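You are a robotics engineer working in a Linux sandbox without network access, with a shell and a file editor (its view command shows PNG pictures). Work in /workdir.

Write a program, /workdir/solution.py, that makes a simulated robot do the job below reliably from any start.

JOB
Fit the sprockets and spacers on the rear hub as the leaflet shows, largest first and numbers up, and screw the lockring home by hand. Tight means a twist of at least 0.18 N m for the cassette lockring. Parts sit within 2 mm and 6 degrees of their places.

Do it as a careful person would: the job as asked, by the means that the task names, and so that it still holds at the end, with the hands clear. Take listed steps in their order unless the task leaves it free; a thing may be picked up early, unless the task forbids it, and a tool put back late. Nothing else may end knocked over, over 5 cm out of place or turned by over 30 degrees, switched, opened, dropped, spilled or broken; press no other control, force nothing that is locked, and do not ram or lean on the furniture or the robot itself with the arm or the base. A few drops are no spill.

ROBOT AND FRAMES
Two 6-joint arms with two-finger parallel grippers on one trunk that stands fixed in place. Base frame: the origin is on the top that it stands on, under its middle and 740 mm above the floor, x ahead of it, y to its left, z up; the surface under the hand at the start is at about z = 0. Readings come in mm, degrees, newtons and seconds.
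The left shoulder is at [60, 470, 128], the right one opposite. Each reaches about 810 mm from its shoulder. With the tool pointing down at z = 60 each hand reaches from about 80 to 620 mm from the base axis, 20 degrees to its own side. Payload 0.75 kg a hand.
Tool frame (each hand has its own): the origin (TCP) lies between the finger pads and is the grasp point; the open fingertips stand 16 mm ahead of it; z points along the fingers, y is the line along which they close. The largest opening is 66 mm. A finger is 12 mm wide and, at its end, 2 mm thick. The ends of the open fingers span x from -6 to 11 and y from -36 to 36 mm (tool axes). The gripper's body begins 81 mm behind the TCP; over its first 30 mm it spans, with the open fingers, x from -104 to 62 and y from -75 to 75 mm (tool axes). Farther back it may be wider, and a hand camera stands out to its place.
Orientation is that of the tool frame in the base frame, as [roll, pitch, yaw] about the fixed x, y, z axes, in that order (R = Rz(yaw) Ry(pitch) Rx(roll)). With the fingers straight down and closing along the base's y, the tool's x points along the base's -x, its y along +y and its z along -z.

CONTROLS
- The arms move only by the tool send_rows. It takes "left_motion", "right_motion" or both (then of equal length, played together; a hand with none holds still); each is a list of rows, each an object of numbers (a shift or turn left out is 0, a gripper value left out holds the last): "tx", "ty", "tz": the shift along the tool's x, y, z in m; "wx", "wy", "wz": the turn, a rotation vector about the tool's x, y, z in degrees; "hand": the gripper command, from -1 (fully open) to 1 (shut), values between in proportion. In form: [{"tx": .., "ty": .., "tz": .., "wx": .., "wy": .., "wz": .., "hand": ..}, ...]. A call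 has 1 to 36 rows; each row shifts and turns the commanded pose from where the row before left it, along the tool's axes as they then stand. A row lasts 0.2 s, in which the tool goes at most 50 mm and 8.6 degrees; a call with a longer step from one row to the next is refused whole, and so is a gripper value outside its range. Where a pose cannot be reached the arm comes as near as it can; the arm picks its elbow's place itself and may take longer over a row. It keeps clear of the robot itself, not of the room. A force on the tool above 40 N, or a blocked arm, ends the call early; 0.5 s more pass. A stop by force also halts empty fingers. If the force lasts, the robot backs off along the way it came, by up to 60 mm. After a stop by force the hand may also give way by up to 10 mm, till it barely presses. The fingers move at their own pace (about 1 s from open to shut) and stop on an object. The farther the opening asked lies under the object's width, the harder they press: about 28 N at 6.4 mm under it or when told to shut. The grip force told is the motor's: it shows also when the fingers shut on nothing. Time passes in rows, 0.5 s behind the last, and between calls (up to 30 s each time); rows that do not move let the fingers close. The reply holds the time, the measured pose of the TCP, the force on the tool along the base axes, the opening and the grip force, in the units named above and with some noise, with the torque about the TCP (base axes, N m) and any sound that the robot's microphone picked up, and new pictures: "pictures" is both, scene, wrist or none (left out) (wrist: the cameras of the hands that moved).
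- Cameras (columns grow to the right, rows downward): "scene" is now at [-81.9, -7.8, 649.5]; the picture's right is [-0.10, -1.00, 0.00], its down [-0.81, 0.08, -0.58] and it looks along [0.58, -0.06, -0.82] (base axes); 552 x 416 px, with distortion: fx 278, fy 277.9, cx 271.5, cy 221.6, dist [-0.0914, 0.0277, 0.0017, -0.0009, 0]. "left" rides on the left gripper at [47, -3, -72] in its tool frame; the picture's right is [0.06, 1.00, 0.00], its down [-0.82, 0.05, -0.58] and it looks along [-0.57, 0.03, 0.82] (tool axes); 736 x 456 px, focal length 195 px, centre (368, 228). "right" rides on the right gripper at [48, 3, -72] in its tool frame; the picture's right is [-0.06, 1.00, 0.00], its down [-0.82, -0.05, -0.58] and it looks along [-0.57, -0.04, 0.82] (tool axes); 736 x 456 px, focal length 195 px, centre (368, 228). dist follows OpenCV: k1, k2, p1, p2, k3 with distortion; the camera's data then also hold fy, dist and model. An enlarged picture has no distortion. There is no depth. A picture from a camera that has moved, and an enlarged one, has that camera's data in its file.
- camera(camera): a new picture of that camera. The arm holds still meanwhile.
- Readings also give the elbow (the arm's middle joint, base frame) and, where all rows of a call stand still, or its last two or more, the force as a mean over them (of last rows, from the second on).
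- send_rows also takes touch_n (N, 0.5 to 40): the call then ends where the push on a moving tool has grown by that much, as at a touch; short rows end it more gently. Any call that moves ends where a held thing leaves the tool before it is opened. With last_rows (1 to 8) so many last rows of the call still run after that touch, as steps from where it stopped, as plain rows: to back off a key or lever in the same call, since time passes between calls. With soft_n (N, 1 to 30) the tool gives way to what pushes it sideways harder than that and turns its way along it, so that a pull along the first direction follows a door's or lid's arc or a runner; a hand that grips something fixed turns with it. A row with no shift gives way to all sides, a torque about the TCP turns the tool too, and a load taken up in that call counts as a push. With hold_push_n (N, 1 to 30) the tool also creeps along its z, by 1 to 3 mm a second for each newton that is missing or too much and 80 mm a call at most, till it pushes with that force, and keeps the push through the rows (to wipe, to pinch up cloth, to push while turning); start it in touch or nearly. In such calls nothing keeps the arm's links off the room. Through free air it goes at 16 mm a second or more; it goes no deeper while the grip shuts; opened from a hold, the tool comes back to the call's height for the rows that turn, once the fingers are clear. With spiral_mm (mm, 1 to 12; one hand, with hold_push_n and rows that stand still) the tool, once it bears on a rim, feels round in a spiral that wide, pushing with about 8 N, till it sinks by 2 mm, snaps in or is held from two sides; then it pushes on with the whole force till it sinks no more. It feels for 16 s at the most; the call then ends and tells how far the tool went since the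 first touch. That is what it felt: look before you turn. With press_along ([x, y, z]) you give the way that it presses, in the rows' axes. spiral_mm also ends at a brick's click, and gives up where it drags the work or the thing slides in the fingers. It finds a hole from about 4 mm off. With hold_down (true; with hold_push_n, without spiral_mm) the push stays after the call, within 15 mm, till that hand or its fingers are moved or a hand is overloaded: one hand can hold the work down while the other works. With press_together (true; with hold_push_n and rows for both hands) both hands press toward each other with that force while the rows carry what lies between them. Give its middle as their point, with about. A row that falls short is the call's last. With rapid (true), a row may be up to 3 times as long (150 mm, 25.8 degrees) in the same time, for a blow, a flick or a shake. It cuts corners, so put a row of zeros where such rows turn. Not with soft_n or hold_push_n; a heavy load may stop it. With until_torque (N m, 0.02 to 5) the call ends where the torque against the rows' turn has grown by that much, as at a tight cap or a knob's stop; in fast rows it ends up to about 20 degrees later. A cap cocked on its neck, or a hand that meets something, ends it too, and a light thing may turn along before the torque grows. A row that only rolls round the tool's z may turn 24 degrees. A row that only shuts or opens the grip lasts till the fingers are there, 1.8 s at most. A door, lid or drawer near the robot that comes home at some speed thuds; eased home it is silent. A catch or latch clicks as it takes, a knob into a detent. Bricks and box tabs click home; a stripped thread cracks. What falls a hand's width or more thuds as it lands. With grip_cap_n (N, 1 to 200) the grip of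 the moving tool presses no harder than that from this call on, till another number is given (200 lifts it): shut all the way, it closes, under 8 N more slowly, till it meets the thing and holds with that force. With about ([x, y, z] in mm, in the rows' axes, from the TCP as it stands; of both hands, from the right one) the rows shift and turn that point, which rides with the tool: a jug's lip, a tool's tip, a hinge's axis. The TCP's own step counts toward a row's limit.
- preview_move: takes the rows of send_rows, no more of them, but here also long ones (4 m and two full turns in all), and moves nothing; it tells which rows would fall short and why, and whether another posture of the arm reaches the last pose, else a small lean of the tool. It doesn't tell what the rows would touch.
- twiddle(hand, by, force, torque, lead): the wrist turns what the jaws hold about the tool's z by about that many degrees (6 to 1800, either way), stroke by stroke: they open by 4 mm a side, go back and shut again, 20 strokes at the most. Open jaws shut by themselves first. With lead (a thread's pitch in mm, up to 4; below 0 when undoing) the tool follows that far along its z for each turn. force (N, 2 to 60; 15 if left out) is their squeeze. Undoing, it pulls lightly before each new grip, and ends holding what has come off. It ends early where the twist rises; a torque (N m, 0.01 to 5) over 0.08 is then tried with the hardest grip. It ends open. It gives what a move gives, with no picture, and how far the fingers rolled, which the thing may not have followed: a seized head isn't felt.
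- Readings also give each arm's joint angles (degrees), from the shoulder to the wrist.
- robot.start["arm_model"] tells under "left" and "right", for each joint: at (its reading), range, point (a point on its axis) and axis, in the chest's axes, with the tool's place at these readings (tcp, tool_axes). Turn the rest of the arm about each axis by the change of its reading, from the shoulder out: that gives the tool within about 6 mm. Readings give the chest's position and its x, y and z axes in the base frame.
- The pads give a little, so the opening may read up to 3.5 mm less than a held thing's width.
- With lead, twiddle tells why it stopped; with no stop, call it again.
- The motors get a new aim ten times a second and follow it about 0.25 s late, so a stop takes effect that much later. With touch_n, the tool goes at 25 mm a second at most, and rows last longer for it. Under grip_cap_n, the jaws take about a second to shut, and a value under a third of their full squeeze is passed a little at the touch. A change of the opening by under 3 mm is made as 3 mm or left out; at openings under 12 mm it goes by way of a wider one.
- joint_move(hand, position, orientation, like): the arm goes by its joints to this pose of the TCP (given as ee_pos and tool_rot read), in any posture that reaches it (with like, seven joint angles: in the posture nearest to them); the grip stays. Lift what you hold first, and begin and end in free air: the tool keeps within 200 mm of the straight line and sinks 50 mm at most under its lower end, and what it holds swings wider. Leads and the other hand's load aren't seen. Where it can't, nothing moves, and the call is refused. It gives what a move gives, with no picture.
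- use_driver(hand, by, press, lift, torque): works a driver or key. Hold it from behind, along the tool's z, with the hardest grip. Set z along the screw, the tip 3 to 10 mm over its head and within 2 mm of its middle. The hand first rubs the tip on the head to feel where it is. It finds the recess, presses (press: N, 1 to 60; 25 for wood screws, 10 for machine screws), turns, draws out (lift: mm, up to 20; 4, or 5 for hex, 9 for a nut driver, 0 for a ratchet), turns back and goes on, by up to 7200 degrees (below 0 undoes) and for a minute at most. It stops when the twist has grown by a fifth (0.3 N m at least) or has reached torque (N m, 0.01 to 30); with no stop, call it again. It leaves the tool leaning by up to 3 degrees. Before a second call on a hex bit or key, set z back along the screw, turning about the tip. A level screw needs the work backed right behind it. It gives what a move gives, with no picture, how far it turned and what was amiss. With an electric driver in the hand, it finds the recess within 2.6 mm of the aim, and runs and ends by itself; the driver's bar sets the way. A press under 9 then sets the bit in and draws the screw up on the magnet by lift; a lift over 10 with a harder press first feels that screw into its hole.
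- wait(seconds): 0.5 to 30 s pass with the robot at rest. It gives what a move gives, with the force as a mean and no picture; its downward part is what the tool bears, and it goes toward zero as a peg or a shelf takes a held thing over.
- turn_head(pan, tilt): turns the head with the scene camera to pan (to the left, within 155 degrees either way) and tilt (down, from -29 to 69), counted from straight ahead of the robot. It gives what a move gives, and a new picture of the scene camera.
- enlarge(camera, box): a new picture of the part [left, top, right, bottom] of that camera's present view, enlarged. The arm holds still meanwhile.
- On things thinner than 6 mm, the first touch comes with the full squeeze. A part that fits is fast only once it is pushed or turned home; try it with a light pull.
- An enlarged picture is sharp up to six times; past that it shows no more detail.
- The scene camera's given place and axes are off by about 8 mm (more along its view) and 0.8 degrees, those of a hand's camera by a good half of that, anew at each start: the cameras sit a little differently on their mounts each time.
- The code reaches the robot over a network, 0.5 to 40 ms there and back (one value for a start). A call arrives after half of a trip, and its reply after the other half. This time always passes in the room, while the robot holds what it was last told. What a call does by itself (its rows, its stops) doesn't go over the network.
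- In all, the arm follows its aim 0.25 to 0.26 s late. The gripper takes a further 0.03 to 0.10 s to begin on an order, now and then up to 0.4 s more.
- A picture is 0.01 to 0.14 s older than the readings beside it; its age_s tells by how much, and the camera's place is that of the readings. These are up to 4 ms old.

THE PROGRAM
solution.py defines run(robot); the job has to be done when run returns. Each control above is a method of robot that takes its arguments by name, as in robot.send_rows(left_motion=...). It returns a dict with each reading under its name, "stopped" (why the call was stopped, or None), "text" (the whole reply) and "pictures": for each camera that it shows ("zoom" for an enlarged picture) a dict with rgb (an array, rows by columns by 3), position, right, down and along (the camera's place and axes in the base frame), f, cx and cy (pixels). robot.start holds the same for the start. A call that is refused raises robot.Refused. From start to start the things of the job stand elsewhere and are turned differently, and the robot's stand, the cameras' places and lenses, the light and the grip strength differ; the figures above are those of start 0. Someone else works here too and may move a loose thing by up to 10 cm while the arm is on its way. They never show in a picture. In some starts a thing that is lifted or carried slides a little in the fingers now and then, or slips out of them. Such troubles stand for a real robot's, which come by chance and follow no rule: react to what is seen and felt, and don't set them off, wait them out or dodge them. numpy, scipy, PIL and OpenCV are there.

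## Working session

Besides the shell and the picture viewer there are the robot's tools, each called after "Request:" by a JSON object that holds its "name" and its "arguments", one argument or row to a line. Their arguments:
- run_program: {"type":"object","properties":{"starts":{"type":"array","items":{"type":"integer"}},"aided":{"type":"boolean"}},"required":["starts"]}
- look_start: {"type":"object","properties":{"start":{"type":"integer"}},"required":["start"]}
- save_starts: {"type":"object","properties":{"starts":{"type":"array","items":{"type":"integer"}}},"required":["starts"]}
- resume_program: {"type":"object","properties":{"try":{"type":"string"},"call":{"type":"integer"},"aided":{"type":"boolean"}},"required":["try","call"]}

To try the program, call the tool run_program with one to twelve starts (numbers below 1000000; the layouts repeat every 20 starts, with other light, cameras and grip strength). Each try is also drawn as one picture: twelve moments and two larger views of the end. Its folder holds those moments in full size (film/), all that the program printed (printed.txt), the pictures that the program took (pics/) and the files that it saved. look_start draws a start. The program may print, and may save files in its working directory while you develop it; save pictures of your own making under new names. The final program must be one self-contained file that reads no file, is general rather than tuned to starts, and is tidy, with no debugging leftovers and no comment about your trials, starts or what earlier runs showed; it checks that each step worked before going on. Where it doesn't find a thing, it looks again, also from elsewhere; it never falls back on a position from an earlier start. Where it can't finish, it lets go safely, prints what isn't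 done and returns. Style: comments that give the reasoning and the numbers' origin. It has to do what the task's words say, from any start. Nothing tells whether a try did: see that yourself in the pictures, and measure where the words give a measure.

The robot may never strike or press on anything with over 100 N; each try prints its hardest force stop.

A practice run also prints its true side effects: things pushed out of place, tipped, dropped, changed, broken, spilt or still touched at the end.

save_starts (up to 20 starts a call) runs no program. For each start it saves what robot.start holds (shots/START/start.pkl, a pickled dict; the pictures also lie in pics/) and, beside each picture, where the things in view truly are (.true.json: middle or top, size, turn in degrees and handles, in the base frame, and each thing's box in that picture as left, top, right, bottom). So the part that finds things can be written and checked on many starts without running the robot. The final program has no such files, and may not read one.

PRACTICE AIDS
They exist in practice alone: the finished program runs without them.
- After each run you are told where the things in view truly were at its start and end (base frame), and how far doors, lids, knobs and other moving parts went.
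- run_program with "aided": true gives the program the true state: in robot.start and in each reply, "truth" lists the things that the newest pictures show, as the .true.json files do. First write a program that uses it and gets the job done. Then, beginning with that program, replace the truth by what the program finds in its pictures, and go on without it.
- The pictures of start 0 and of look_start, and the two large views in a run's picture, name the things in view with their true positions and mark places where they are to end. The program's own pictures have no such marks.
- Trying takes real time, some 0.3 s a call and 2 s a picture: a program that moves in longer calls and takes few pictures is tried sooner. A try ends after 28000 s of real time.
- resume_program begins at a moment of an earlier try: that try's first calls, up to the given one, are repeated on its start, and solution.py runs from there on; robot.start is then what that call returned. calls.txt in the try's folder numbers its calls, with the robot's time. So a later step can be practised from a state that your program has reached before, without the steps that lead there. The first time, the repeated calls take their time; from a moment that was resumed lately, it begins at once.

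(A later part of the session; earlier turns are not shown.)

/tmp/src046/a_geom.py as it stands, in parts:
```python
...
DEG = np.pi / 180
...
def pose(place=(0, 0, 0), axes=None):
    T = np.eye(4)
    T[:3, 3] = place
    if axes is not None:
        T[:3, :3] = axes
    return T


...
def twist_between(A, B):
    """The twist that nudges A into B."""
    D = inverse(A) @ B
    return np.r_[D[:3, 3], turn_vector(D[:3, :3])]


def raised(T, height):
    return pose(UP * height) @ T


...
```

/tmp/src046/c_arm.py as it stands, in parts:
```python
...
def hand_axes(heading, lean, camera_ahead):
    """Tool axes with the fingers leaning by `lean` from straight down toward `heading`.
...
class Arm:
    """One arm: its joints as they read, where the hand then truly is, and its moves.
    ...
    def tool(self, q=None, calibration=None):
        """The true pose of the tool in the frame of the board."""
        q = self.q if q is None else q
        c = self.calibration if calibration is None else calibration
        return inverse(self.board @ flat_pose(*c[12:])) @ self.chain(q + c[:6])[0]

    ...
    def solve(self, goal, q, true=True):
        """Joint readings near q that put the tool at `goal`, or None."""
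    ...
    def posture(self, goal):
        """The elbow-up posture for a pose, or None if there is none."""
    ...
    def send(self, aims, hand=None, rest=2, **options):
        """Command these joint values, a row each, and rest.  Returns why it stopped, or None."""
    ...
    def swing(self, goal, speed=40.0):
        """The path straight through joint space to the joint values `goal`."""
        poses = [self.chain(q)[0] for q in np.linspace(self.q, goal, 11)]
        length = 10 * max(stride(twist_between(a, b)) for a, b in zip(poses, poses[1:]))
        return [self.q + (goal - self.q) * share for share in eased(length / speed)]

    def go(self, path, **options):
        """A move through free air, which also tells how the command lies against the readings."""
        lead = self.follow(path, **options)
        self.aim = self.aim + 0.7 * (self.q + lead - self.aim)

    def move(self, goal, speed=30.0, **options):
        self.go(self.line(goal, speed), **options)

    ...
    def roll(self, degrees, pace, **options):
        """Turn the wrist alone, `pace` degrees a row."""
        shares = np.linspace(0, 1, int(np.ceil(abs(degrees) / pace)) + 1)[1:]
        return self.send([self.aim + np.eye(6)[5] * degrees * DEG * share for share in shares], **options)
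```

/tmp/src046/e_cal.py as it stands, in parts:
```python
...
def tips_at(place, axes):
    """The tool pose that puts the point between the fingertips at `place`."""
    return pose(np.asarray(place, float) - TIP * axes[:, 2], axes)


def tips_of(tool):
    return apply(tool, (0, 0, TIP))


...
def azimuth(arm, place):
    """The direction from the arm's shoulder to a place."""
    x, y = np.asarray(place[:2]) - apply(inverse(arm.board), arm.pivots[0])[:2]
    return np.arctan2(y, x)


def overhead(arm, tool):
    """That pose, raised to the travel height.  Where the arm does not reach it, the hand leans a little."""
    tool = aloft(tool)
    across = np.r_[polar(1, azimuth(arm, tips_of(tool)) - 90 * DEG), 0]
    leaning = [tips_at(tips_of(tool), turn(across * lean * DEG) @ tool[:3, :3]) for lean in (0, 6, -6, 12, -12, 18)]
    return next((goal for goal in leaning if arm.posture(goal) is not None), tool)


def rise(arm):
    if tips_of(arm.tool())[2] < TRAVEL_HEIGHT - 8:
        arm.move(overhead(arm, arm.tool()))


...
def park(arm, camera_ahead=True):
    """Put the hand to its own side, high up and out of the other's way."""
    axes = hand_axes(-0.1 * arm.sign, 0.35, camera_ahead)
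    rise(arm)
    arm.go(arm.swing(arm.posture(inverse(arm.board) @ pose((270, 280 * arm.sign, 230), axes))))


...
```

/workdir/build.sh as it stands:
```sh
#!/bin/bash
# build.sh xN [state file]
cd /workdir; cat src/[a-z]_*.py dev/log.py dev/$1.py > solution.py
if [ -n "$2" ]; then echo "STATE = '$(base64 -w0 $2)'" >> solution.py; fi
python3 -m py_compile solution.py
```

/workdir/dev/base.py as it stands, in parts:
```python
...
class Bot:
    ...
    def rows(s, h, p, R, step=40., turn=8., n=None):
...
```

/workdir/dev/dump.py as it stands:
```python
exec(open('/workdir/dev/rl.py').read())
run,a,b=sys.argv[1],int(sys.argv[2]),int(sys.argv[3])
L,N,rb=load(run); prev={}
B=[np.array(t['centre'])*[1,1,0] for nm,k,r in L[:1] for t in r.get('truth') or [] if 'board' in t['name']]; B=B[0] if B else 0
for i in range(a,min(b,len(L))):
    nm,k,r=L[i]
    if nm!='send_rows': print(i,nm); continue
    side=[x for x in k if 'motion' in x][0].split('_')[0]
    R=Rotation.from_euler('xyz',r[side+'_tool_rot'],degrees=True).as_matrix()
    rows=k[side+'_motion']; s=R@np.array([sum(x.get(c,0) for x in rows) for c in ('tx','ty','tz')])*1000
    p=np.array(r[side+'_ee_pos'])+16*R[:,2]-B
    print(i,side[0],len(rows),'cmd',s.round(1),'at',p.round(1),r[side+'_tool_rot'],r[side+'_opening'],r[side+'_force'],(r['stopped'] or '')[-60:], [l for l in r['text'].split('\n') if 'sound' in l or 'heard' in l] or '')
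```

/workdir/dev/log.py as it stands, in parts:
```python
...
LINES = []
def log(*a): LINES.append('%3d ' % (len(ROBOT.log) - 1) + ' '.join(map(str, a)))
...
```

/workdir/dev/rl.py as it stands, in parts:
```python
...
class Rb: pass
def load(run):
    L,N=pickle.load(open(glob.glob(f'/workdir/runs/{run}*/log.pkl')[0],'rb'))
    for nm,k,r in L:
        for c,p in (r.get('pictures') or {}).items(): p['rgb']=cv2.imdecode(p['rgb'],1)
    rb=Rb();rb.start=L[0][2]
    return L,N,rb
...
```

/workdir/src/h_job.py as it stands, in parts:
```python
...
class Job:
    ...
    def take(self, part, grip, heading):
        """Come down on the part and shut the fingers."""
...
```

```bash
cd /workdir && cat > /tmp/s.py <<'EOF'
import pickle,glob,numpy as np
from scipy.spatial.transform import Rotation
np.set_printoptions(precision=1,suppress=True,linewidth=200)
def tip(r,s):
    R=Rotation.from_euler('xyz',r[s+'_tool_rot'],degrees=True).as_matrix(); return np.array(r[s+'_ee_pos'])+16*R[:,2],R
out=[]
for d in sorted(glob.glob('/workdir/runs/046*')):
    L,N=pickle.load(open(d+'/log.pkl','rb'))
    prev=None
    for i,(n,k,r) in enumerate(L):
        if n=='send_rows':
            s=[x for x in k if 'motion' in x][0].split('_')[0]; rows=k[s+'_motion']
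            still=all(abs(x.get(c,0))<1e-9 for x in rows for c in('tx','ty','tz','wx','wy','wz'))
            if still and rows[0].get('hand')==1.0 and prev is not None:
                out.append((d[-2:],i,s,tip(r,s)[0]-tip(prev,s)[0],len(prev_rows)))
            prev=r; prev_rows=rows
D=np.array([o[3] for o in out]); print(len(D),'drift during shut: z pct',np.percentile(D[:,2],[2,10,25,50,75,90,98]),'xy',np.percentile(np.linalg.norm(D[:,:2],axis=1),[50,90,98]))
EOF
python3 /tmp/s.py; for r in runs/046*; do awk '/== +collared/,/== +lockring/' $r/lines.txt | grep ' grip: ' | awk '{printf "%s/%s ", $4,$6}'; echo; done; grep -h ' grip  ' runs/046*/lines.txt | tr -d '[]' | awk '{printf "%.1f ", $5}' | fold -w 200; echo; awk '/== +collared/,/== +lockring/' runs/046_start23/lines.txt | grep -v ' hub ' | cut -c1-135 | head -70
```

```text
179 drift during shut: z pct [-2.  -0.9 -0.4 -0.1  0.1  0.4  1.3] xy [0.4 1.  1.5]
2.1/0.3 0.8/0.7 1.2/0.5 
2.0/0.7 1.7/0.7 2.7/0.4 2.3/0.7 
0.4/0.6 
2.0/1.1 0.8/1.3 
0.6/0.8 
1.3/0.7 
0.9/0.2 
0.2/0.7 
160.3 159.4 159.5 160.4 159.3 159.1 158.6 159.1 158.9 159.2 156.8 158.2 160.2 159.9 160.5 158.9 159.0 158.0 160.1 158.7 157.9 159.4 160.6 158.5 159.6 157.2 156.4 156.5 157.9 158.1 157.2 155.7 159.9 16
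0.6 159.3 158.8 158.1 159.3 159.3 158.0 156.7 158.1 157.0 156.9 159.0 161.1 159.8 158.4 159.0 157.7 157.1 159.5 156.8 158.3 157.9 161.1 160.3 159.7 160.5 159.3 164.2 157.8 156.6 158.9 157.6 156.1 159.
8 159.5 160.3 158.3 159.1 158.6 157.9 154.8 156.4 157.9 170.8 159.5 157.8 161.0 158.9 159.7 159.9 157.6 157.3 157.7 159.0 
258 ==  collared sprocket TRUE (-65 -210 51 y0 t0)
261  located  [-64.76 -209.62 48.42 | -0.0 0.0 0.0] sh 0.78
267  held     [-64.22 -210.47 48.58 | -0.2 0.4 -0.1] sh 0.72 moved [ 0.55 -0.85  0.58 -0.23  0.41 -0.07] 46.0
267    grip: depth 2.1 tilt 0.3 46.0
267 TROUBLE the collared sprocket sits badly in the fingers
268  held     [-64.20 -210.51 48.72 | -1.2 -0.6 -0.1] sh 0.69 moved [ 0.02 -0.05  0.14 -0.92 -1.   -0.03] 46.0
271 --  collared sprocket TRUE (-64 -211 51 y0 t0)
274  located  [-63.94 -210.64 48.24 | 0.0 0.0 -0.1] sh 0.81
282  held     [-64.71 -210.28 48.84 | -0.5 0.3 -0.4] sh 0.76 moved [-0.77  0.36  0.84 -0.49  0.35 -0.26] 46.0
282    grip: depth 0.8 tilt 0.7 46.0
285  held     [-64.83 -212.21 179.53 | 0.5 -0.7 -1.0] sh 0.63 moved [-0.16  0.04 -0.01  0.21 -1.02 -0.25] 46.0
287   attempt 
289  held     [27.47 -0.12 164.29 | 5.4 -5.8 0.0] sh 0.74 moved [ 0.01  0.09  0.43  1.41  0.03 -0.09] 46.0
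290   press  [-1.39 1.67 0.69 | 0.2 -7.7 0.5] [-2.8  0.  -4.   7. ] [-0.2  0.   6.8]
291   press  [-0.37 1.94 0.84 | 0.3 -7.0 0.3] [ 1.19 -1.53 -4.    7.  ] [-4.9 -9.9  6.4]
292   press  [-0.38 1.88 0.80 | 0.2 -6.3 0.2] [ 2.16 -3.   -4.    6.  ] [-4.1 -9.5  1.5]
293   press  [0.10 1.63 0.14 | 0.4 -4.7 0.3] [ 3.14 -3.   -4.    4.5 ] [ -6.4 -11.5   1.6]
294   press  [0.07 1.62 -0.07 | 0.2 -3.1 0.3] [ 3.94 -3.   -4.    3.  ] [ -6.5 -13.    3.6]
295   press  [0.20 1.87 0.12 | 0.2 -1.5 0.3] [ 4.74 -3.   -4.    1.5 ] [ -7.6 -14.7   4.3]
296   press  [0.22 1.84 -0.09 | 0.3 -0.4 0.1] [ 0.2  1.  -7.   0. ] [ -3.2 -11.5   0.9]
297   press  [1.85 1.74 -2.72 | 0.4 -0.8 -0.0] [  0.22   1.   -11.     0.  ] [ -3.1 -10.4   5.2]
298  held     [29.17 2.11 153.24 | -2.4 -2.9 -0.7] sh 0.64 moved [-1.81 -1.48  3.   -3.21 -2.48 -0.62] 45.6
299   attempt 
301  held     [28.39 1.78 158.99 | 2.7 -6.0 0.2] sh 0.70 moved [-0.54 -0.34 -0.29 -0.72 -0.31  0.27] 45.6
302   press  [-1.14 0.77 1.29 | 0.1 -7.9 0.3] [-2.8  0.  -4.   7. ] [0.1 1.6 7.2]
303   press  [-0.83 0.75 1.54 | 0.1 -7.6 0.3] [ 0.94 -0.44 -4.    7.  ] [-2.2 -7.4 -0.3]
304   press  [0.36 0.96 1.44 | 0.2 -6.5 0.3] [ 2.38 -0.86 -4.    6.  ] [ -5.4 -11.5   2.1]
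305   press  [0.48 0.88 1.39 | 0.3 -5.1 0.4] [ 3.18 -1.53 -4.    4.5 ] [ -5.8 -12.7   2.9]
306   press  [3.72 -0.76 1.42 | 0.5 -3.6 0.3] [ 3.98 -2.1  -4.    3.  ] [-3.5 -7.1  1.9]
307   press  [2.79 -1.51 1.52 | 0.5 -0.9 0.1] [ 1.   -0.76 -7.    0.  ] [-0.7 -4.1  1.1]
308   press  [4.35 -0.84 1.10 | 0.5 -1.5 0.4] [  1.  -1. -11.   0.] [-2.9 -7.3  6. ]
309   press  [5.49 -0.38 1.25 | 0.7 -2.0 0.4] [  1.    -0.84 -15.     0.  ] [-2.3 -7.3  6.1]
310  held     [34.98 3.47 154.09 | 1.8 -0.1 0.3] sh 0.61 moved [-0.17 -0.32 -0.14  0.2   1.16 -0.18] 45.6
311   attempt 
313  held     [28.54 0.38 162.76 | 2.8 -6.0 0.2] sh 0.65 moved [-0.03 -0.13 -0.23 -1.21 -0.    0.16] 45.6
314   press  [-1.61 0.26 1.01 | -0.0 -7.8 0.3] [-2.8  0.  -4.   7. ] [-0.1  2.9  6.3]
315   press  [0.31 0.56 1.36 | 0.4 -7.5 -0.1] [ 1.41  0.   -4.    7.  ] [-1.8 -6.6  3.6]
316   press  [0.59 0.54 1.21 | 0.1 -6.7 0.1] [ 2.21 -0.2  -4.    6.  ] [ -3.9 -10.2   1.7]
317   press  [0.54 0.51 1.18 | 0.2 -4.9 0.5] [ 3.01 -0.36 -4.    4.5 ] [ -5.  -11.7   1.6]
318   press  [0.63 0.41 1.12 | 0.2 -3.3 0.7] [ 3.81 -0.5  -4.    3.  ] [ -5.5 -12.2   4.1]
319   press  [0.73 0.96 0.90 | -0.1 -1.9 0.8] [ 4.61 -0.51 -4.    1.5 ] [ -5.7 -14.1   3.9]
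320   press  [3.77 0.39 1.24 | 0.4 -0.9 0.1] [ 0.73  0.96 -7.    0.  ] [ 0.1 -2.1  2.2]
321   press  [3.17 -0.54 0.97 | 0.6 -1.3 0.2] [  1.     0.39 -11.     0.  ] [-3.  -8.4  6.9]
322   press  [3.94 -0.63 1.23 | 0.8 -1.8 0.5] [  1.    -0.54 -15.     0.  ] [-1.  -3.1  7.5]
323  held     [34.12 2.47 154.06 | 2.2 -0.8 0.7] sh 0.65 moved [-0.3  -0.27 -0.15  0.56  0.28  0.19] 45.6
324   attempt 
326  held     [29.13 -0.80 162.27 | 2.9 -5.5 -0.1] sh 0.68 moved [-0.22 -0.2  -0.06 -0.77  0.44  0.07] 45.6
327   press  [-1.35 0.06 1.35 | 0.1 -7.5 0.2] [-2.8  0.  -4.   7. ] [ 1.7 -0.7  2.7]
328   press  [0.35 0.78 1.12 | 0.3 -7.4 0.4] [ 1.15  0.   -4.    7.  ] [-3.8 -9.2  1. ]
329   press  [0.55 0.60 0.94 | 0.0 -6.3 0.2] [ 1.95 -0.46 -4.    6.  ] [ -3.2 -10.7   0.6]
330   press  [0.60 0.54 0.71 | -0.1 -4.9 0.4] [ 2.75 -0.7  -4.    4.5 ] [ -5.9 -12.4   3.8]
331   press  [1.00 0.36 0.95 | -0.0 -3.4 0.5] [ 3.55 -0.87 -4.    3.  ] [ -5.7 -12.8   4.8]
332   press  [0.66 0.63 0.94 | 0.2 -1.6 0.7] [ 4.35 -0.87 -4.    1.5 ] [ -6.4 -15.    3.6]
333   press  [4.03 -0.11 1.05 | 0.4 -1.0 0.2] [ 0.66  0.63 -7.    0.  ] [ 0.1 -3.9  1.5]
334   press  [3.88 -0.32 0.86 | 0.5 -1.2 0.2] [  1.    -0.11 -11.     0.  ] [-1.9 -6.7  4.6]
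335   press  [5.89 0.40 1.14 | 0.9 -1.9 0.4] [  1.    -0.32 -15.     0.  ] [-2.5 -4.   5.6]
336  held     [34.96 4.72 154.26 | 2.7 -0.2 0.8] sh 0.62 moved [-0.34 -0.07  0.12  0.93  0.87  0.33] 45.6
337   attempt 
339  held     [29.05 0.17 161.82 | 2.9 -6.2 -0.2] sh 0.71 moved [-0.23 -0.43 -0.37 -0.97 -0.35 -0.05] 45.6
340   press  [-0.65 -0.04 1.02 | -0.0 -7.7 -0.0] [-2.8  0.  -4.   7. ] [0.2 1.3 5.1]
341   press  [0.44 0.56 1.21 | 0.4 -7.3 0.2] [ 0.45  0.   -4.    7.  ] [-2.8 -9.4  0.7]
342   press  [0.52 0.56 0.99 | 0.1 -6.5 0.3] [ 1.25 -0.19 -4.    6.  ] [ -4.5 -10.4   1.1]
343   press  [0.67 0.45 0.83 | -0.2 -4.9 0.3] [ 2.05 -0.38 -4.    4.5 ] [ -4.2 -11.2   1.5]
344   press  [0.69 0.50 0.96 | 0.3 -3.5 0.5] [ 2.85 -0.44 -4.    3.  ] [ -6.1 -11.8   2.5]
345   press  [3.64 0.24 1.51 | 0.5 -2.0 0.3] [ 3.65 -0.57 -4.    1.5 ] [-2.9 -6.1  0.6]
346   press  [3.81 0.07 1.36 | 0.2 -0.9 0.1] [ 1.    0.24 -7.    0.  ] [-0.8 -4.9 -0.5]
347   press  [4.14 0.21 1.00 | 0.2 -1.3 0.4] [  1.     0.07 -11.     0.  ] [-2.3 -7.6  5.6]
348   press  [5.12 0.44 1.04 | 0.5 -1.7 0.6] [  1.     0.21 -15.     0.  ] [-0.4 -4.5  3.6]
349  held     [34.39 3.82 154.00 | 1.3 -0.5 0.9] sh 0.62 moved [-0.28 -0.52 -0.03 -0.06  0.63  0.29] 45.6
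351 TROUBLE the collared sprocket does not go on
```

```bash
cd /workdir && awk '/== +lockring/,/^55[0-9]/' runs/046_start36/lines.txt | grep -v ' hub ' | cut -c1-150; python3 dev/dump.py 046_start36 524 546 | cut -c1-170
```

```text
462 ==  lockring TRUE (-84 8 37 y-9 t0)
465  located  [-78.26 0.01 30.15 | -0.0 -0.0 -0.0] sh 0.05
465  anyhow   [-83.67 7.79 29.88 | 0.3 0.8 0.0] sh 0.86 TRUE (-84 8 37 y-9 t0)
465   stray grip left [-3.81 0.00 24.07 | 0.0 177.0 180.0] heading 315 merit 1.0
470  anyhow   [-84.15 8.18 29.23 | 0.0 -0.6 -0.8] sh 0.70 TRUE (-84 8 37 y-9 t0)
473   taken 37.6 [0.1 0.1 5.2] [0.23 -0.04 -0.08 | -0.0 0.1 -0.1]
475  held     [-84.66 9.51 49.85 | 0.5 0.4 -0.9] sh 0.81 moved [ 0.11 -0.53  0.57  0.05  0.69 -0.  ] 37.6
477  held     [-82.24 0.15 56.51 | 0.0 0.0 6.0] sh 0.84 moved [-0.15 -0.05 -0.47  0.15 -0.09 -0.  ] 37.6
479   put back [0.05 0.19 -0.05 | 0.1 0.1 0.2]
481 --  lockring TRUE (-82 -1 37 y-1 t0)
486  located  [-78.00 4.00 30.00 | 0.0 0.0 0.0] sh 0.00
486  anyhow   [-79.08 -23.75 32.29 | -3.5 6.1 0.0] sh 0.04 TRUE (-100 -55 37 y-2 t0)
489    change [-100.  -55.] 144
489    change [-133.  -43.] 41
489    change [-118.  -85.] 40
489    change [-88. -22.] 38
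494  anyhow   [-100.00 -55.34 30.50 | -2.7 1.5 -8.1] sh 0.76 TRUE (-100 -55 37 y-2 t0)
494   stray grip left [2.78 0.00 24.41 | 0.0 177.0 0.0] heading 60 merit 1.0
497  anyhow   [-99.07 -53.82 29.89 | 1.6 -1.4 -8.3] sh 0.57 TRUE (-100 -55 37 y-2 t0)
503   taken 37.6 [ 1.  -5.9  0.3] [0.21 0.72 -1.00 | 0.0 -0.1 -0.1]
505  held     [-100.37 -53.38 51.40 | 0.5 -0.3 -8.2] sh 0.89 moved [-1.22 -0.1   1.02 -1.69  0.65 -0.  ] 37.6
509  held     [-81.17 -0.03 54.18 | 0.0 0.6 -106.4] sh 0.87 moved [-0.12 -0.08 -4.82 -1.    0.44  0.07] 37.6
511   put back [0.35 -0.03 -0.01 | 0.0 -0.4 0.1]
513 --  lockring TRUE (-82 0 37 y257 t0)
515  located  [-81.92 -0.32 29.85 | 0.0 0.1 -0.0] sh 0.81
522  held     [-82.35 -1.17 30.53 | 0.0 -0.0 -0.0] sh 0.86 moved [-0.43 -0.86  0.53  0.05 -0.01 -0.  ] 37.6
522    grip: depth 0.4 tilt 0.2 37.6
525  held     [-83.73 0.43 170.44 | 0.8 -0.2 -0.4] sh 0.84 moved [ 0.15 -0.21  0.09  0.34 -0.5  -0.  ] 37.6
528  held     [32.91 1.16 158.98 | -0.7 0.1 60.0] sh 0.89 moved [ 0.   -0.28 -0.36 -0.1   0.58  0.  ] 37.6
534   down  [-0.18 -0.32 -0.91 | -0.3 -0.0 -0.1] [  6.6 -10.3   9.1]
535   turned  -160 [ 3.8 -8.2  5.2] [0.28, 0.29, 0.03] 37.6
539 --  lockring TRUE (31 1 158 y157 t0)
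540  ring     [31.37 0.73 151.58 | -0.1 0.0 -0.0] sh 0.83
543   grip  [ 31.54   1.41 170.79] 0.0
543 TROUBLE the fingers have missed the lockring
544   free: the left arm cannot reach that far
545 --  lockring TRUE (31 1 158 y157 t0)
547  SEATED   [31.24 0.85 151.24 | -0.4 0.3 -0.0] sh 0.80 147
554   grip  [ 30.53   0.39 159.47] 37.8
524 l 9 cmd [  0.5  -0.4 108.3] at [-85.5  -6.1 177.6] [179.0, 1.4, 139.1] 37.6 [-3.4, 7.0, -4.6]  
525 enlarge
526 l 15 cmd [94.  64.9 -4.1] at [ 31.3  -4.9 180.5] [-172.7, 3.1, -160.1] 37.6 [-5.8, 9.5, -4.2]  
527 l 4 cmd [ -2.2  -0.2 -14.5] at [ 31.3  -4.  166. ] [-178.5, 1.8, -160.1] 37.6 [0.0, -0.4, 1.4]  
528 enlarge
529 l 4 cmd [-0.6 -0.3 -2.1] at [ 30.9  -4.6 163.8] [-179.0, 1.8, -160.2] 37.6 [2.1, -3.8, 3.1]  
530 l 3 cmd [-1.1  1.4  8.6] at [ 29.8  -4.2 163.2] [-179.4, 1.9, -160.2] 37.6 [7.2, -11.5, 3.5]  
531 l 3 cmd [1.1 0.5 0.3] at [ 30.3  -4.2 158.7] [-179.6, 2.0, -160.3] 37.6 [7.7, -13.1, 3.8]  
532 l 4 cmd [0.9 0.4 6.3] at [ 30.1  -4.3 175.6] [-178.2, 2.4, -160.0] 37.6 [-5.3, 7.7, -4.2]  
533 l 7 cmd [  0.1   0.4 -11.2] at [ 30.1  -4.4 158.7] [-179.4, 2.1, -160.1] 37.6 [9.5, -13.2, 6.2]  
534 l 26 cmd [ 0.2  0.4 -5.5] at [ 30.5  -4.5 158.8] [-178.8, 2.1, -160.3] 37.6 [6.6, -10.3, 9.1]  
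535 l 34 cmd [ 0.   0.2 -0. ] at [ 29.4  -4.9 158.2] [177.9, -1.3, 40.0] 37.6 [3.8, -8.2, 5.2]  
536 l 3 cmd [-1.4 -1.7 -0.8] at [ 29.3  -4.9 158.2] [178.0, -1.3, 40.0] 37.6 [-7.8, 11.8, -8.1]  
537 l 4 cmd [0. 0. 0.] at [ 30.   -5.3 153.5] [178.1, -1.4, 40.0] 49.6 [6.8, -9.9, 3.0]  
538 l 3 cmd [ 0.8 -1.2 -3.1] at [ 30.4  -5.7 158.4] [178.1, -1.3, 40.1] 49.6 [-7.2, 11.5, -5.0]  
539 l 10 cmd [0.1 0.2 0. ] at [ 30.4  -5.3 156.4] [-179.0, 2.0, -160.5] 49.6 [-7.0, 10.1, -3.8]  
540 enlarge
541 l 3 cmd [0.4 1.5 5.8] at [ 30.3  -3.6 163.6] [-179.1, 1.6, -160.2] 49.6 [-6.6, 9.8, -4.7]  
542 l 5 cmd [-2.5 -0.4  3.4] at [ 30.4  -4.2 158.1] [-179.4, 1.8, -160.1] 49.6 [-1.2, 0.8, -2.4]  
543 l 7 cmd [0. 0. 0.] at [ 29.9  -3.9 167.9] [-178.8, 2.0, -160.1] 0.0 [-6.8, 10.0, -3.8]  
544 l 7 cmd [0. 0. 0.] at [ 29.9  -4.2 166.9] [-178.9, 1.9, -160.1] 45.4 [2.3, -3.6, 3.9]  
545 l 4 cmd [-2.1  2.9 19.1] at [ 30.6  -4.7 173.4] [-173.7, 3.4, -160.2] 45.4 [10.0, -13.0, 4.7]  
```

```bash
cd /workdir && python3 - <<'EOF'
import pickle
for run,i in (('046_start36',539),('046_start33',340)):
    L,N=pickle.load(open(f'/workdir/runs/{run}/log.pkl','rb'))
    for j in range(i-3,i+8): print(j,L[j][0],L[j][2].get('clock'),L[j][2]['left_joint angles'])
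print(L[346][2]['text'])
EOF
cat > dev/x22.py <<'EOF'
def experiment(robot):
    arm = Arm(robot, 'left'); r = Arm(robot, 'right'); park(r, False)
    def show(t, n=6):
        zs = [tips_of(arm.tool())[2]]; fs = [arm.force[1]]
        for _ in range(n):
            arm.take(robot.wait(seconds=0.5)); zs.append(tips_of(arm.tool())[2]); fs.append(arm.force[1])
        log(t, np.round(np.array(zs) - Z, 1), np.round(fs))
    for place in ((430, 110, 166), (300, 110, 170)):
        goal = tips_at(place, hand_axes(azimuth(arm, place) + 75 * DEG, 0, False)); Z = place[2]
        q = arm.solve(goal, arm.posture(overhead(arm, goal))); log('q', q / DEG)
        arm.go(arm.swing(arm.posture(overhead(arm, goal)))); arm.move(goal); show('arrive')
        for k in range(2):
            arm.roll(-160, 20); arm.roll(160, 20); show('rolled')
            for dz in (-6, -6, 0, 0):
                arm.move(raised(goal, dz), 4); show('to %d' % dz)
        arm.move(raised(goal, -6), 4); arm.move(raised(goal, -6), 4); arm.move(raised(goal, -6), 4); show('3x -6')
        arm.move(goal, 4); arm.move(goal, 4); arm.move(goal, 4); show('3x 0')
        rise(arm)
    for l in LINES: print(l)
EOF
./build.sh x22
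```

```text
536 send_rows 1046.9 [56.4, 44.1, 0.0, 32.0, -1.6, 102.0, -84.0]
537 send_rows 1048.4 [56.4, 44.2, 0.0, 32.8, -1.7, 101.3, -84.0]
538 send_rows 1049.6 [56.4, 45.1, 0.0, 30.2, -1.6, 103.0, -84.0]
539 send_rows 1052.1 [56.3, 45.3, 0.0, 30.2, -1.7, 103.1, 75.4]Traceback (most recent call last):
  File "<stdin>", line 4, in <module>
KeyError: 'left_joint angles'
```

Request:
{"name": "run_program", "arguments": {
  "starts": [36],
  "aided": true
}}

```text
start 36: the program ran to its end; ended at 232 s after 199 calls; force stops 0; side effects: none; picture: runs/047_start36/film.png
truly, at the start (base frame, mm): sprocket cluster middle [385.0, 195.0, 54.0], turned -90.0 degrees; spacer ring middle [260.0, 245.0, 50.0], turned -90.0 degrees; seventeen-tooth sprocket middle [400.0, -195.0, 49.0], turned -90.0 degrees; spacer ring middle [260.0, 177.0, 50.0], turned -90.0 degrees; fifteen-tooth sprocket middle [275.0, -95.0, 49.0], turned -90.0 degrees; spacer ring middle [260.0, 109.0, 50.0], turned -90.0 degrees; thirteen-tooth sprocket middle [395.0, -90.0, 49.0], turned -90.0 degrees; collared sprocket middle [275.0, -190.0, 51.0], turned -90.0 degrees; cassette lockring middle [258.0, 20.0, 37.0], turned -90.0 degrees; rear hub middle [370.0, 20.0, 92.0], turned -90.0 degrees; cassette work board middle [340.0, 20.0, 26.0], turned -90.0 degrees; cassette leaflet middle [609.0, 47.0, 133.0], turned -85.0 degrees
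truly, at the end (base frame, mm): sprocket cluster middle [385.0, 195.0, 54.0], turned -90.0 degrees; spacer ring middle [260.0, 245.0, 50.0], turned -90.0 degrees; seventeen-tooth sprocket middle [400.0, -195.0, 49.0], turned -90.0 degrees; spacer ring middle [260.0, 177.0, 50.0], turned -90.0 degrees; fifteen-tooth sprocket middle [275.0, -95.0, 49.0], turned -90.0 degrees; spacer ring middle [260.0, 109.0, 50.0], turned -90.0 degrees; thirteen-tooth sprocket middle [395.0, -90.0, 49.0], turned -90.0 degrees; collared sprocket middle [275.0, -190.0, 51.0], turned -90.0 degrees; cassette lockring middle [258.0, 20.0, 37.0], turned -90.0 degrees; rear hub middle [370.0, 20.0, 92.0], turned -90.0 degrees; cassette work board middle [340.0, 20.0, 26.0], turned -90.0 degrees; cassette leaflet middle [609.0, 47.0, 133.0], turned -85.0 degrees
  1 q [44.21 34.51 47.79  0.04 97.71 74.95]
  9 arrive [-4.1 -4.  -3.9 -3.8 -3.7 -3.4 -3.3] [-9. -9. -8. -7. -7. -7. -6.]
 17 rolled [-4.  -3.9 -3.7 -3.6 -3.5 -3.6 -3.4] [-9. -9. -8. -8. -7. -8. -6.]
 24 to -6 [-9.3 -9.2 -9.  -8.8 -8.7 -8.6 -8.4] [-11. -10.  -9. -10.  -8.  -8.  -9.]
 31 to -6 [-7.8 -7.4 -6.9 -6.4 -5.9 -5.5 -5.1] [-2. -1. -2. -2. -3. -3. -2.]
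 38 to 0 [0.7 0.8 1.  1.1 1.2 1.1 1.2] [5. 6. 5. 5. 4. 4. 3.]
 45 to 0 [1.6 1.6 1.8 1.8 1.9 1.9 1.9] [4. 4. 4. 3. 3. 3. 2.]
 53 rolled [3.3 3.2 3.1 3.1 3.  2.9 2.9] [2. 1. 2. 1. 1. 0. 1.]
 60 to -6 [-5.  -4.9 -4.8 -4.7 -4.5 -4.3 -4.2] [-10.  -8.  -8.  -8.  -8.  -7.  -7.]
 67 to -6 [-6.3 -6.1 -5.9 -5.6 -5.4 -5.2 -5. ] [-6. -5. -5. -4. -4. -4. -5.]
 74 to 0 [1.1 1.2 1.4 1.5 1.6 1.7 1.7] [6. 6. 6. 5. 5. 4. 3.]
 81 to 0 [1.6 1.6 1.6 1.6 1.5 1.5 1.5] [7. 5. 4. 4. 4. 3. 4.]
 90 3x -6 [-7.8 -7.8 -7.8 -7.9 -7.9 -7.9 -7.9] [-6. -7. -5. -5. -6. -4. -5.]
 99 3x 0 [0.7 0.6 0.5 0.4 0.3 0.3 0.2] [2. 2. 2. 2. 2. 2. 2.]
100 q [56.3  14.6  78.75  0.04 86.65 74.94]
108 arrive [-0.5 -0.5 -0.4 -0.3 -0.2 -0.1 -0.1] [-8. -7. -7. -7. -7. -6. -6.]
116 rolled [0.5 0.7 0.9 1.4 1.6 1.7 1.8] [-1. -1. -1. -2. -2. -3. -2.]
123 to -6 [-3.1 -3.4 -3.6 -4.1 -4.3 -4.5 -4.5] [-0. -1. -0. -1.  0. -0.  0.]
130 to -6 [-4.7 -5.  -5.3 -5.5 -5.7 -5.8 -6. ] [ 0. -0.  2.  0.  1.  2.  2.]
137 to 0 [-2.3 -2.  -1.8 -1.6 -1.4 -1.2 -1.1] [1. 2. 1. 0. 1. 1. 0.]
144 to 0 [-0.6 -0.3  0.1  0.3  0.6  0.9  1.1] [-3. -3. -4. -3. -4. -2. -3.]
152 rolled [1.9 2.2 2.3 2.5 2.6 2.7 2.5] [-3. -4. -5. -4. -4. -4. -3.]
159 to -6 [-4.3 -4.6 -4.8 -4.9 -5.1 -5.3 -5.9] [-1. -1. -0. -1.  0. -0. -0.]
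166 to -6 [-6.  -6.1 -6.1 -6.2 -6.3 -6.3 -6.4] [3. 4. 2. 2. 2. 2. 2.]
173 to 0 [-0.2  0.   0.2  0.3  0.5  0.6  0.8] [3. 3. 3. 2. 4. 3. 3.]
180 to 0 [-1.3 -1.3 -1.4 -1.4 -1.4 -1.4 -1.4] [-5. -5. -5. -4. -4. -5. -4.]
189 3x -6 [-6.3 -6.2 -6.1 -6.1 -6.  -6.  -5.9] [6. 6. 6. 6. 4. 5. 3.]
198 3x 0 [0.6 0.7 0.8 0.9 1.  1.  1.1] [-7. -7. -7. -6. -6. -6. -6.]
199 DONE
```

```bash
cd /workdir && python3 - <<'EOF'
import pickle
for run,a,b in (('046_start36',526,556),('046_start33',334,350)):
    L,N=pickle.load(open(f'/workdir/runs/{run}/log.pkl','rb'))
    for j in range(a,b):
        r=L[j][2]
        if 'left_joint angles' in r: print(j,len(L[j][1].get('left_motion',[])),r.get('clock'),r['left_joint angles'],r['left_ee_pos'],r['left_force'],r['left_opening'], [l for l in r['text'].split('\n') if not l.startswith(('left','right','clock','chest','head'))][:1])
EOF
```

```text
526 15 1022.8 [56.1, 37.1, 0.0, 40.9, -1.2, 94.2, 75.6] [369.8, 16.7, 196.3] [-5.8, 9.5, -4.2] 37.6 []
527 4 1024.3 [56.1, 45.8, 0.0, 27.3, -1.4, 105.0, 75.5] [370.7, 16.2, 182.0] [0.0, -0.4, 1.4] 37.6 []
529 4 1025.8 [56.2, 46.6, 0.0, 26.2, -1.5, 105.8, 75.6] [370.3, 15.5, 179.8] [2.1, -3.8, 3.1] 37.6 []
530 3 1027.0 [56.4, 46.6, 0.0, 26.3, -1.7, 106.0, 75.6] [369.2, 15.8, 179.2] [7.2, -11.5, 3.5] 37.6 []
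531 3 1028.1 [56.4, 46.4, 0.0, 27.5, -1.9, 105.2, 75.6] [369.7, 15.7, 174.7] [7.7, -13.1, 3.8] 37.6 []
532 4 1029.4 [56.4, 46.5, 0.0, 24.1, -1.9, 107.1, 75.8] [369.3, 15.9, 191.6] [-5.3, 7.7, -4.2] 37.6 []
533 7 1031.4 [56.4, 45.9, 0.0, 28.6, -1.9, 104.4, 75.7] [369.5, 15.6, 174.7] [9.5, -13.2, 6.2] 37.6 []
534 26 1037.2 [56.3, 44.8, 0.0, 30.6, -1.7, 102.9, 75.5] [369.8, 15.6, 174.8] [6.6, -10.3, 9.1] 37.6 []
535 34 1045.7 [56.4, 44.1, 0.0, 32.1, -1.6, 101.9, -84.0] [368.7, 15.3, 174.2] [3.8, -8.2, 5.2] 37.6 []
536 3 1046.9 [56.4, 44.1, 0.0, 32.0, -1.6, 102.0, -84.0] [368.7, 15.3, 174.2] [-7.8, 11.8, -8.1] 37.6 []
537 4 1048.4 [56.4, 44.2, 0.0, 32.8, -1.7, 101.3, -84.0] [369.4, 14.9, 169.5] [6.8, -9.9, 3.0] 49.6 []
538 3 1049.6 [56.4, 45.1, 0.0, 30.2, -1.6, 103.0, -84.0] [369.8, 14.5, 174.4] [-7.2, 11.5, -5.0] 49.6 []
539 10 1052.1 [56.3, 45.3, 0.0, 30.2, -1.7, 103.1, 75.4] [369.8, 14.8, 172.4] [-7.0, 10.1, -3.8] 49.6 []
541 3 1053.4 [56.1, 46.0, 0.0, 27.4, -1.3, 105.3, 75.5] [369.8, 16.5, 179.6] [-6.6, 9.8, -4.7] 49.6 []
542 5 1055.0 [56.3, 46.1, 0.0, 28.3, -1.6, 104.6, 75.7] [369.9, 15.8, 174.1] [-1.2, 0.8, -2.4] 49.6 []
543 7 1057.7 [56.3, 46.1, 0.0, 26.4, -1.6, 105.9, 75.7] [369.3, 16.2, 183.9] [-6.8, 10.0, -3.8] 0.0 []
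544 7 1060.3 [56.3, 46.1, 0.0, 26.6, -1.6, 105.8, 75.7] [369.3, 15.9, 182.9] [2.3, -3.6, 3.9] 45.4 []
545 4 1061.7 [56.4, 37.6, 0.0, 41.1, -1.7, 94.3, 75.7] [369.1, 16.6, 189.3] [10.0, -13.0, 4.7] 45.4 []
546 3 1062.8 [56.4, 38.3, 0.0, 36.3, -1.5, 98.0, 75.7] [367.6, 17.2, 208.7] [-7.6, 11.7, -4.8] 48.4 []
548 4 1064.3 [56.1, 46.8, 0.0, 25.6, -1.2, 106.3, 75.5] [369.9, 15.5, 181.0] [-7.5, 10.3, -4.1] 48.4 []
549 5 1065.9 [56.3, 46.3, 0.0, 29.0, -1.6, 104.1, 75.6] [369.6, 15.1, 169.0] [9.6, -15.6, 3.9] 48.4 []
550 5 1067.5 [56.2, 46.1, 0.0, 29.1, -1.3, 104.3, 75.5] [368.9, 15.8, 170.1] [4.0, -5.7, -1.6] 48.4 []
551 4 1068.8 [56.2, 45.0, 0.0, 30.0, -1.5, 103.2, 75.5] [370.0, 15.3, 176.0] [10.1, -14.2, 3.7] 48.4 []
552 4 1070.2 [56.2, 45.3, 0.0, 28.6, -1.5, 104.3, 75.5] [369.8, 15.6, 180.7] [3.4, -3.8, 3.3] 48.4 []
553 5 1071.7 [56.3, 45.8, 0.0, 28.9, -1.3, 104.5, 75.6] [368.3, 15.6, 174.3] [-3.5, 6.5, -1.8] 48.4 []
554 7 1073.9 [56.3, 45.7, 0.0, 29.4, -1.3, 104.0, 75.6] [368.5, 15.1, 172.5] [4.4, -5.1, 8.0] 37.8 []
555 34 1081.2 [56.2, 45.7, 0.0, 29.5, -1.6, 103.9, -83.6] [369.5, 16.0, 171.9] [-6.2, 11.2, -0.3] 37.8 []
334 7 595.8 [64.8, 28.1, 0.0, 59.9, 1.8, 90.9, 75.2] [266.3, 17.1, 175.6] [1.0, -4.6, 7.7] 37.7 []
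335 34 603.2 [64.7, 28.1, 0.0, 60.0, 1.6, 90.7, -84.4] [267.4, 17.6, 174.9] [1.2, -3.6, 6.7] 37.7 []
336 3 604.3 [64.7, 28.1, 0.0, 60.0, 1.6, 90.7, -84.4] [267.4, 17.6, 175.0] [3.5, -7.0, 4.3] 37.7 []
337 4 605.9 [64.7, 28.1, 0.0, 60.1, 1.5, 90.7, -84.4] [267.5, 17.8, 174.9] [4.2, -6.4, 1.4] 49.6 []
338 3 607.0 [64.7, 28.1, 0.0, 59.3, 1.5, 91.7, -84.4] [267.2, 18.3, 179.3] [-2.5, 5.6, -3.3] 49.6 []
339 10 609.6 [64.7, 28.1, 0.0, 58.8, 1.5, 92.0, 75.1] [267.4, 18.2, 181.6] [-2.6, 6.2, -2.7] 49.6 []
341 3 610.9 [64.7, 28.1, 0.0, 58.7, 1.8, 92.1, 75.1] [266.4, 17.9, 182.1] [0.0, 0.0, 0.3] 49.6 []
342 5 612.4 [64.7, 28.1, 0.0, 59.7, 1.8, 90.7, 74.4] [267.5, 16.2, 177.0] [3.0, -7.3, 2.9] 49.6 []
343 3 613.6 [64.7, 28.0, 0.0, 60.5, 1.8, 89.9, 74.5] [267.5, 16.1, 173.0] [5.4, -11.1, 2.9] 49.6 []
344 3 614.7 [64.7, 28.0, 0.0, 60.5, 1.9, 90.4, 74.9] [266.5, 17.6, 173.3] [-0.1, 0.2, -2.9] 49.6 []
345 3 615.9 [64.7, 28.0, 0.0, 60.2, 2.0, 90.7, 74.9] [266.2, 17.8, 175.1] [-0.6, 0.5, -3.4] 49.6 []
346 3 617.0 [64.7, 27.9, 0.0, 59.7, 1.9, 90.7, 74.7] [267.6, 16.6, 178.0] [-2.4, 3.1, -4.5] 49.6 []
347 7 618.8 [64.3, 27.8, 0.0, 59.4, 1.9, 91.1, 74.5] [269.6, 18.5, 180.6] [-2.3, 5.8, -2.9] 0.0 ['stopped in row 4 (left hand): the held thing left the tool; the commanded pose is now the measured one']
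348 7 621.4 [64.4, 27.8, 0.0, 59.5, 1.9, 90.9, 74.5] [270.1, 17.9, 180.7] [0.4, -3.5, 1.9] 45.2 []
349 6 623.1 [64.3, 28.4, 0.0, 54.2, 2.0, 95.7, 74.5] [269.6, 17.6, 203.0] [-4.7, 9.7, -4.4] 45.2 []
```

```bash
cd /workdir && cat > dev/x22.py <<'EOF'
def trimmed(arm, goal, lever):
    """joint values near the present ones, the shoulder still"""
    free = [0, 2, 3, 4, 5]
    def misses(d):
        q = arm.q.copy(); q[free] += d; T = arm.tool(q)
        return np.r_[tips_of(T) - tips_of(goal), lever * twist_between(T, goal)[3:]]
    q = arm.q.copy(); q[free] += least_squares(misses, np.zeros(5)).x
    return q
def experiment(robot):
    arm = Arm(robot, 'left'); r = Arm(robot, 'right'); park(r, False)
    rng = np.random.default_rng(1); LAG = Arm.LAG.copy()
    for place, head, lean, ca in (((481, 116, 159), 75, 0, False), ((300, 110, 170), 75, 0, False), ((200, 200, 110), 36, 28, True)):
        goal0 = tips_at(place, hand_axes(azimuth(arm, place) + head * DEG, lean * DEG, ca))
        arm.go(arm.swing(arm.posture(overhead(arm, goal0)))); log('q', arm.solve(goal0, arm.q) / DEG)
        for mode in ('old', 'trim', 'trim-half'):
            E = []
            for k in range(6):
                goal = pose(rng.normal(size=3) * [1, 1, 0.5]) @ goal0
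                arm.move(pose(np.r_[rng.normal(size=2), 9]) @ goal, 15)
                arm.move(goal, 4); e = [tips_of(arm.tool()) - tips_of(goal)]
                for it in range(3):
                    if mode == 'old': arm.move(goal, 4)
                    else:
                        arm.LAG = LAG * (np.array([1, 1, .5, .5, .5, .5]) if mode == 'trim-half' else 1)
                        arm.go([trimmed(arm, goal, 40)]); arm.LAG = LAG
                    e.append(tips_of(arm.tool()) - tips_of(goal))
                arm.send([], rest=5); e.append(tips_of(arm.tool()) - tips_of(goal)); E.append(e)
            E = np.array(E)
            log('%-9s' % mode, 'z', np.sqrt((E[..., 2] ** 2).mean(0)), 'xy', np.sqrt((E[..., :2] ** 2).sum(-1).mean(0)), 'ang %.1f' % (np.linalg.norm(twist_between(arm.tool(), goal)[3:]) / DEG))
        rise(arm)
    for l in LINES: print(l)
EOF
./build.sh x22
```

```text
(no output)
```

Request:
{"name": "run_program", "arguments": {
  "starts": [36,33],
  "aided": true
}}

```text
start 36: the program ran to its end; ended at 15 s after 8 calls; force stops 0; side effects: none; picture: runs/048_start36/film.png
truly, at the start (base frame, mm): sprocket cluster middle [385.0, 195.0, 54.0], turned -90.0 degrees; spacer ring middle [260.0, 245.0, 50.0], turned -90.0 degrees; seventeen-tooth sprocket middle [400.0, -195.0, 49.0], turned -90.0 degrees; spacer ring middle [260.0, 177.0, 50.0], turned -90.0 degrees; fifteen-tooth sprocket middle [275.0, -95.0, 49.0], turned -90.0 degrees; spacer ring middle [260.0, 109.0, 50.0], turned -90.0 degrees; thirteen-tooth sprocket middle [395.0, -90.0, 49.0], turned -90.0 degrees; collared sprocket middle [275.0, -190.0, 51.0], turned -90.0 degrees; cassette lockring middle [258.0, 20.0, 37.0], turned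 -90.0 degrees; rear hub middle [370.0, 20.0, 92.0], turned -90.0 degrees; cassette work board middle [340.0, 20.0, 26.0], turned -90.0 degrees; cassette leaflet middle [609.0, 47.0, 133.0], turned -85.0 degrees
truly, at the end (base frame, mm): sprocket cluster middle [385.0, 195.0, 54.0], turned -90.0 degrees; spacer ring middle [260.0, 245.0, 50.0], turned -90.0 degrees; seventeen-tooth sprocket middle [400.0, -195.0, 49.0], turned -90.0 degrees; spacer ring middle [260.0, 177.0, 50.0], turned -90.0 degrees; fifteen-tooth sprocket middle [275.0, -95.0, 49.0], turned -90.0 degrees; spacer ring middle [260.0, 109.0, 50.0], turned -90.0 degrees; thirteen-tooth sprocket middle [395.0, -90.0, 49.0], turned -90.0 degrees; collared sprocket middle [275.0, -190.0, 51.0], turned -90.0 degrees; cassette lockring middle [258.0, 20.0, 37.0], turned -90.0 degrees; cassette leaflet middle [609.0, 47.0, 133.0], turned -85.0 degrees; rear hub middle [370.0, 20.0, 92.0], turned -90.0 degrees; cassette work board middle [340.0, 20.0, 26.0], turned -90.0 degrees; abrasives box middle [660.0, 505.0, 35.0], turned -86.0 degrees
  8 FAILED the left arm cannot reach that far

start 33: the program ran to its end; ended at 15 s after 8 calls; force stops 0; side effects: none; picture: runs/048_start33/film.png
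truly, at the start (base frame, mm): sprocket cluster middle [285.0, 195.0, 54.0], turned -90.0 degrees; spacer ring middle [160.0, 245.0, 50.0], turned -90.0 degrees; seventeen-tooth sprocket middle [300.0, -195.0, 49.0], turned -90.0 degrees; spacer ring middle [160.0, 177.0, 50.0], turned -90.0 degrees; fifteen-tooth sprocket middle [175.0, -95.0, 49.0], turned -90.0 degrees; spacer ring middle [160.0, 109.0, 50.0], turned -90.0 degrees; thirteen-tooth sprocket middle [295.0, -90.0, 49.0], turned -90.0 degrees; collared sprocket middle [175.0, -190.0, 51.0], turned -90.0 degrees; cassette lockring middle [158.0, 20.0, 37.0], turned -90.0 degrees; rear hub middle [270.0, 20.0, 92.0], turned -90.0 degrees; cassette work board middle [240.0, 20.0, 26.0], turned -90.0 degrees; cassette leaflet middle [517.0, -67.0, 133.0], turned -91.0 degrees
truly, at the end (base frame, mm): sprocket cluster middle [285.0, 195.0, 54.0], turned -90.0 degrees; spacer ring middle [160.0, 245.0, 50.0], turned -90.0 degrees; seventeen-tooth sprocket middle [300.0, -195.0, 49.0], turned -90.0 degrees; spacer ring middle [160.0, 177.0, 50.0], turned -90.0 degrees; fifteen-tooth sprocket middle [175.0, -95.0, 49.0], turned -90.0 degrees; spacer ring middle [160.0, 109.0, 50.0], turned -90.0 degrees; thirteen-tooth sprocket middle [295.0, -90.0, 49.0], turned -90.0 degrees; collared sprocket middle [175.0, -190.0, 51.0], turned -90.0 degrees; cassette lockring middle [158.0, 20.0, 37.0], turned -90.0 degrees; cassette leaflet middle [517.0, -67.0, 133.0], turned -91.0 degrees; rear hub middle [270.0, 20.0, 92.0], turned -90.0 degrees; cassette work board middle [240.0, 20.0, 26.0], turned -90.0 degrees; spares tin middle [560.0, -465.0, 28.0], turned -96.0 degrees; abrasives box middle [560.0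, 505.0, 35.0], turned -86.0 degrees; garage door second panel middle [734.0, 450.0, 45.0], turned to -0.0 degrees (shut -150.0, open 150.0)
truly, parts that move: garage door second panel turns from -150 (shut) to 150 (open) degrees: -0 at the start, -0 to -0 on the way, -0 at the end
  8 FAILED the left arm cannot reach that far
```

```bash
cd /workdir && python3 - <<'EOF'
exec(open('/workdir/dev/rl.py').read())
rb=Rb(); rb.start=pickle.load(open('/workdir/shots/16/start.pkl','rb')); arm=Arm(rb,'left')
for d in (530,535,540,545):
    p=(60+d*np.cos(-40*DEG),470+d*np.sin(-40*DEG),159); g=tips_at(p,hand_axes(azimuth(arm,p)+75*DEG,0,False))
    print(d,np.round(p),arm.solve(g,arm.posture(overhead(arm,g)))/DEG, arm.solve(raised(g,9),arm.posture(overhead(arm,g)))/DEG)
EOF
```

```text
530 [466. 129. 159.] [40.   38.73 41.69  0.05 99.59 74.95] [ 40.    39.38  38.77   0.05 101.86  74.95]
535 [470. 126. 159.] [ 40.    40.65  38.23   0.05 101.14  74.95] [ 40.    41.49  34.93   0.05 103.59  74.95]
540 [474. 123. 159.] [ 40.    42.82  34.26   0.05 102.94  74.95] [ 40.    43.98  30.33   0.05 105.71  74.95]
545 [477. 120. 159.] [ 40.    45.4   29.45   0.05 105.17  74.95] [ 40.    47.22  24.19   0.05 108.6   74.95]
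```

```bash
cd /workdir && sed -i 's/(481, 116, 159)/(476, 121, 159)/' dev/x22.py && ./build.sh x22
```

```text
(no output)
```

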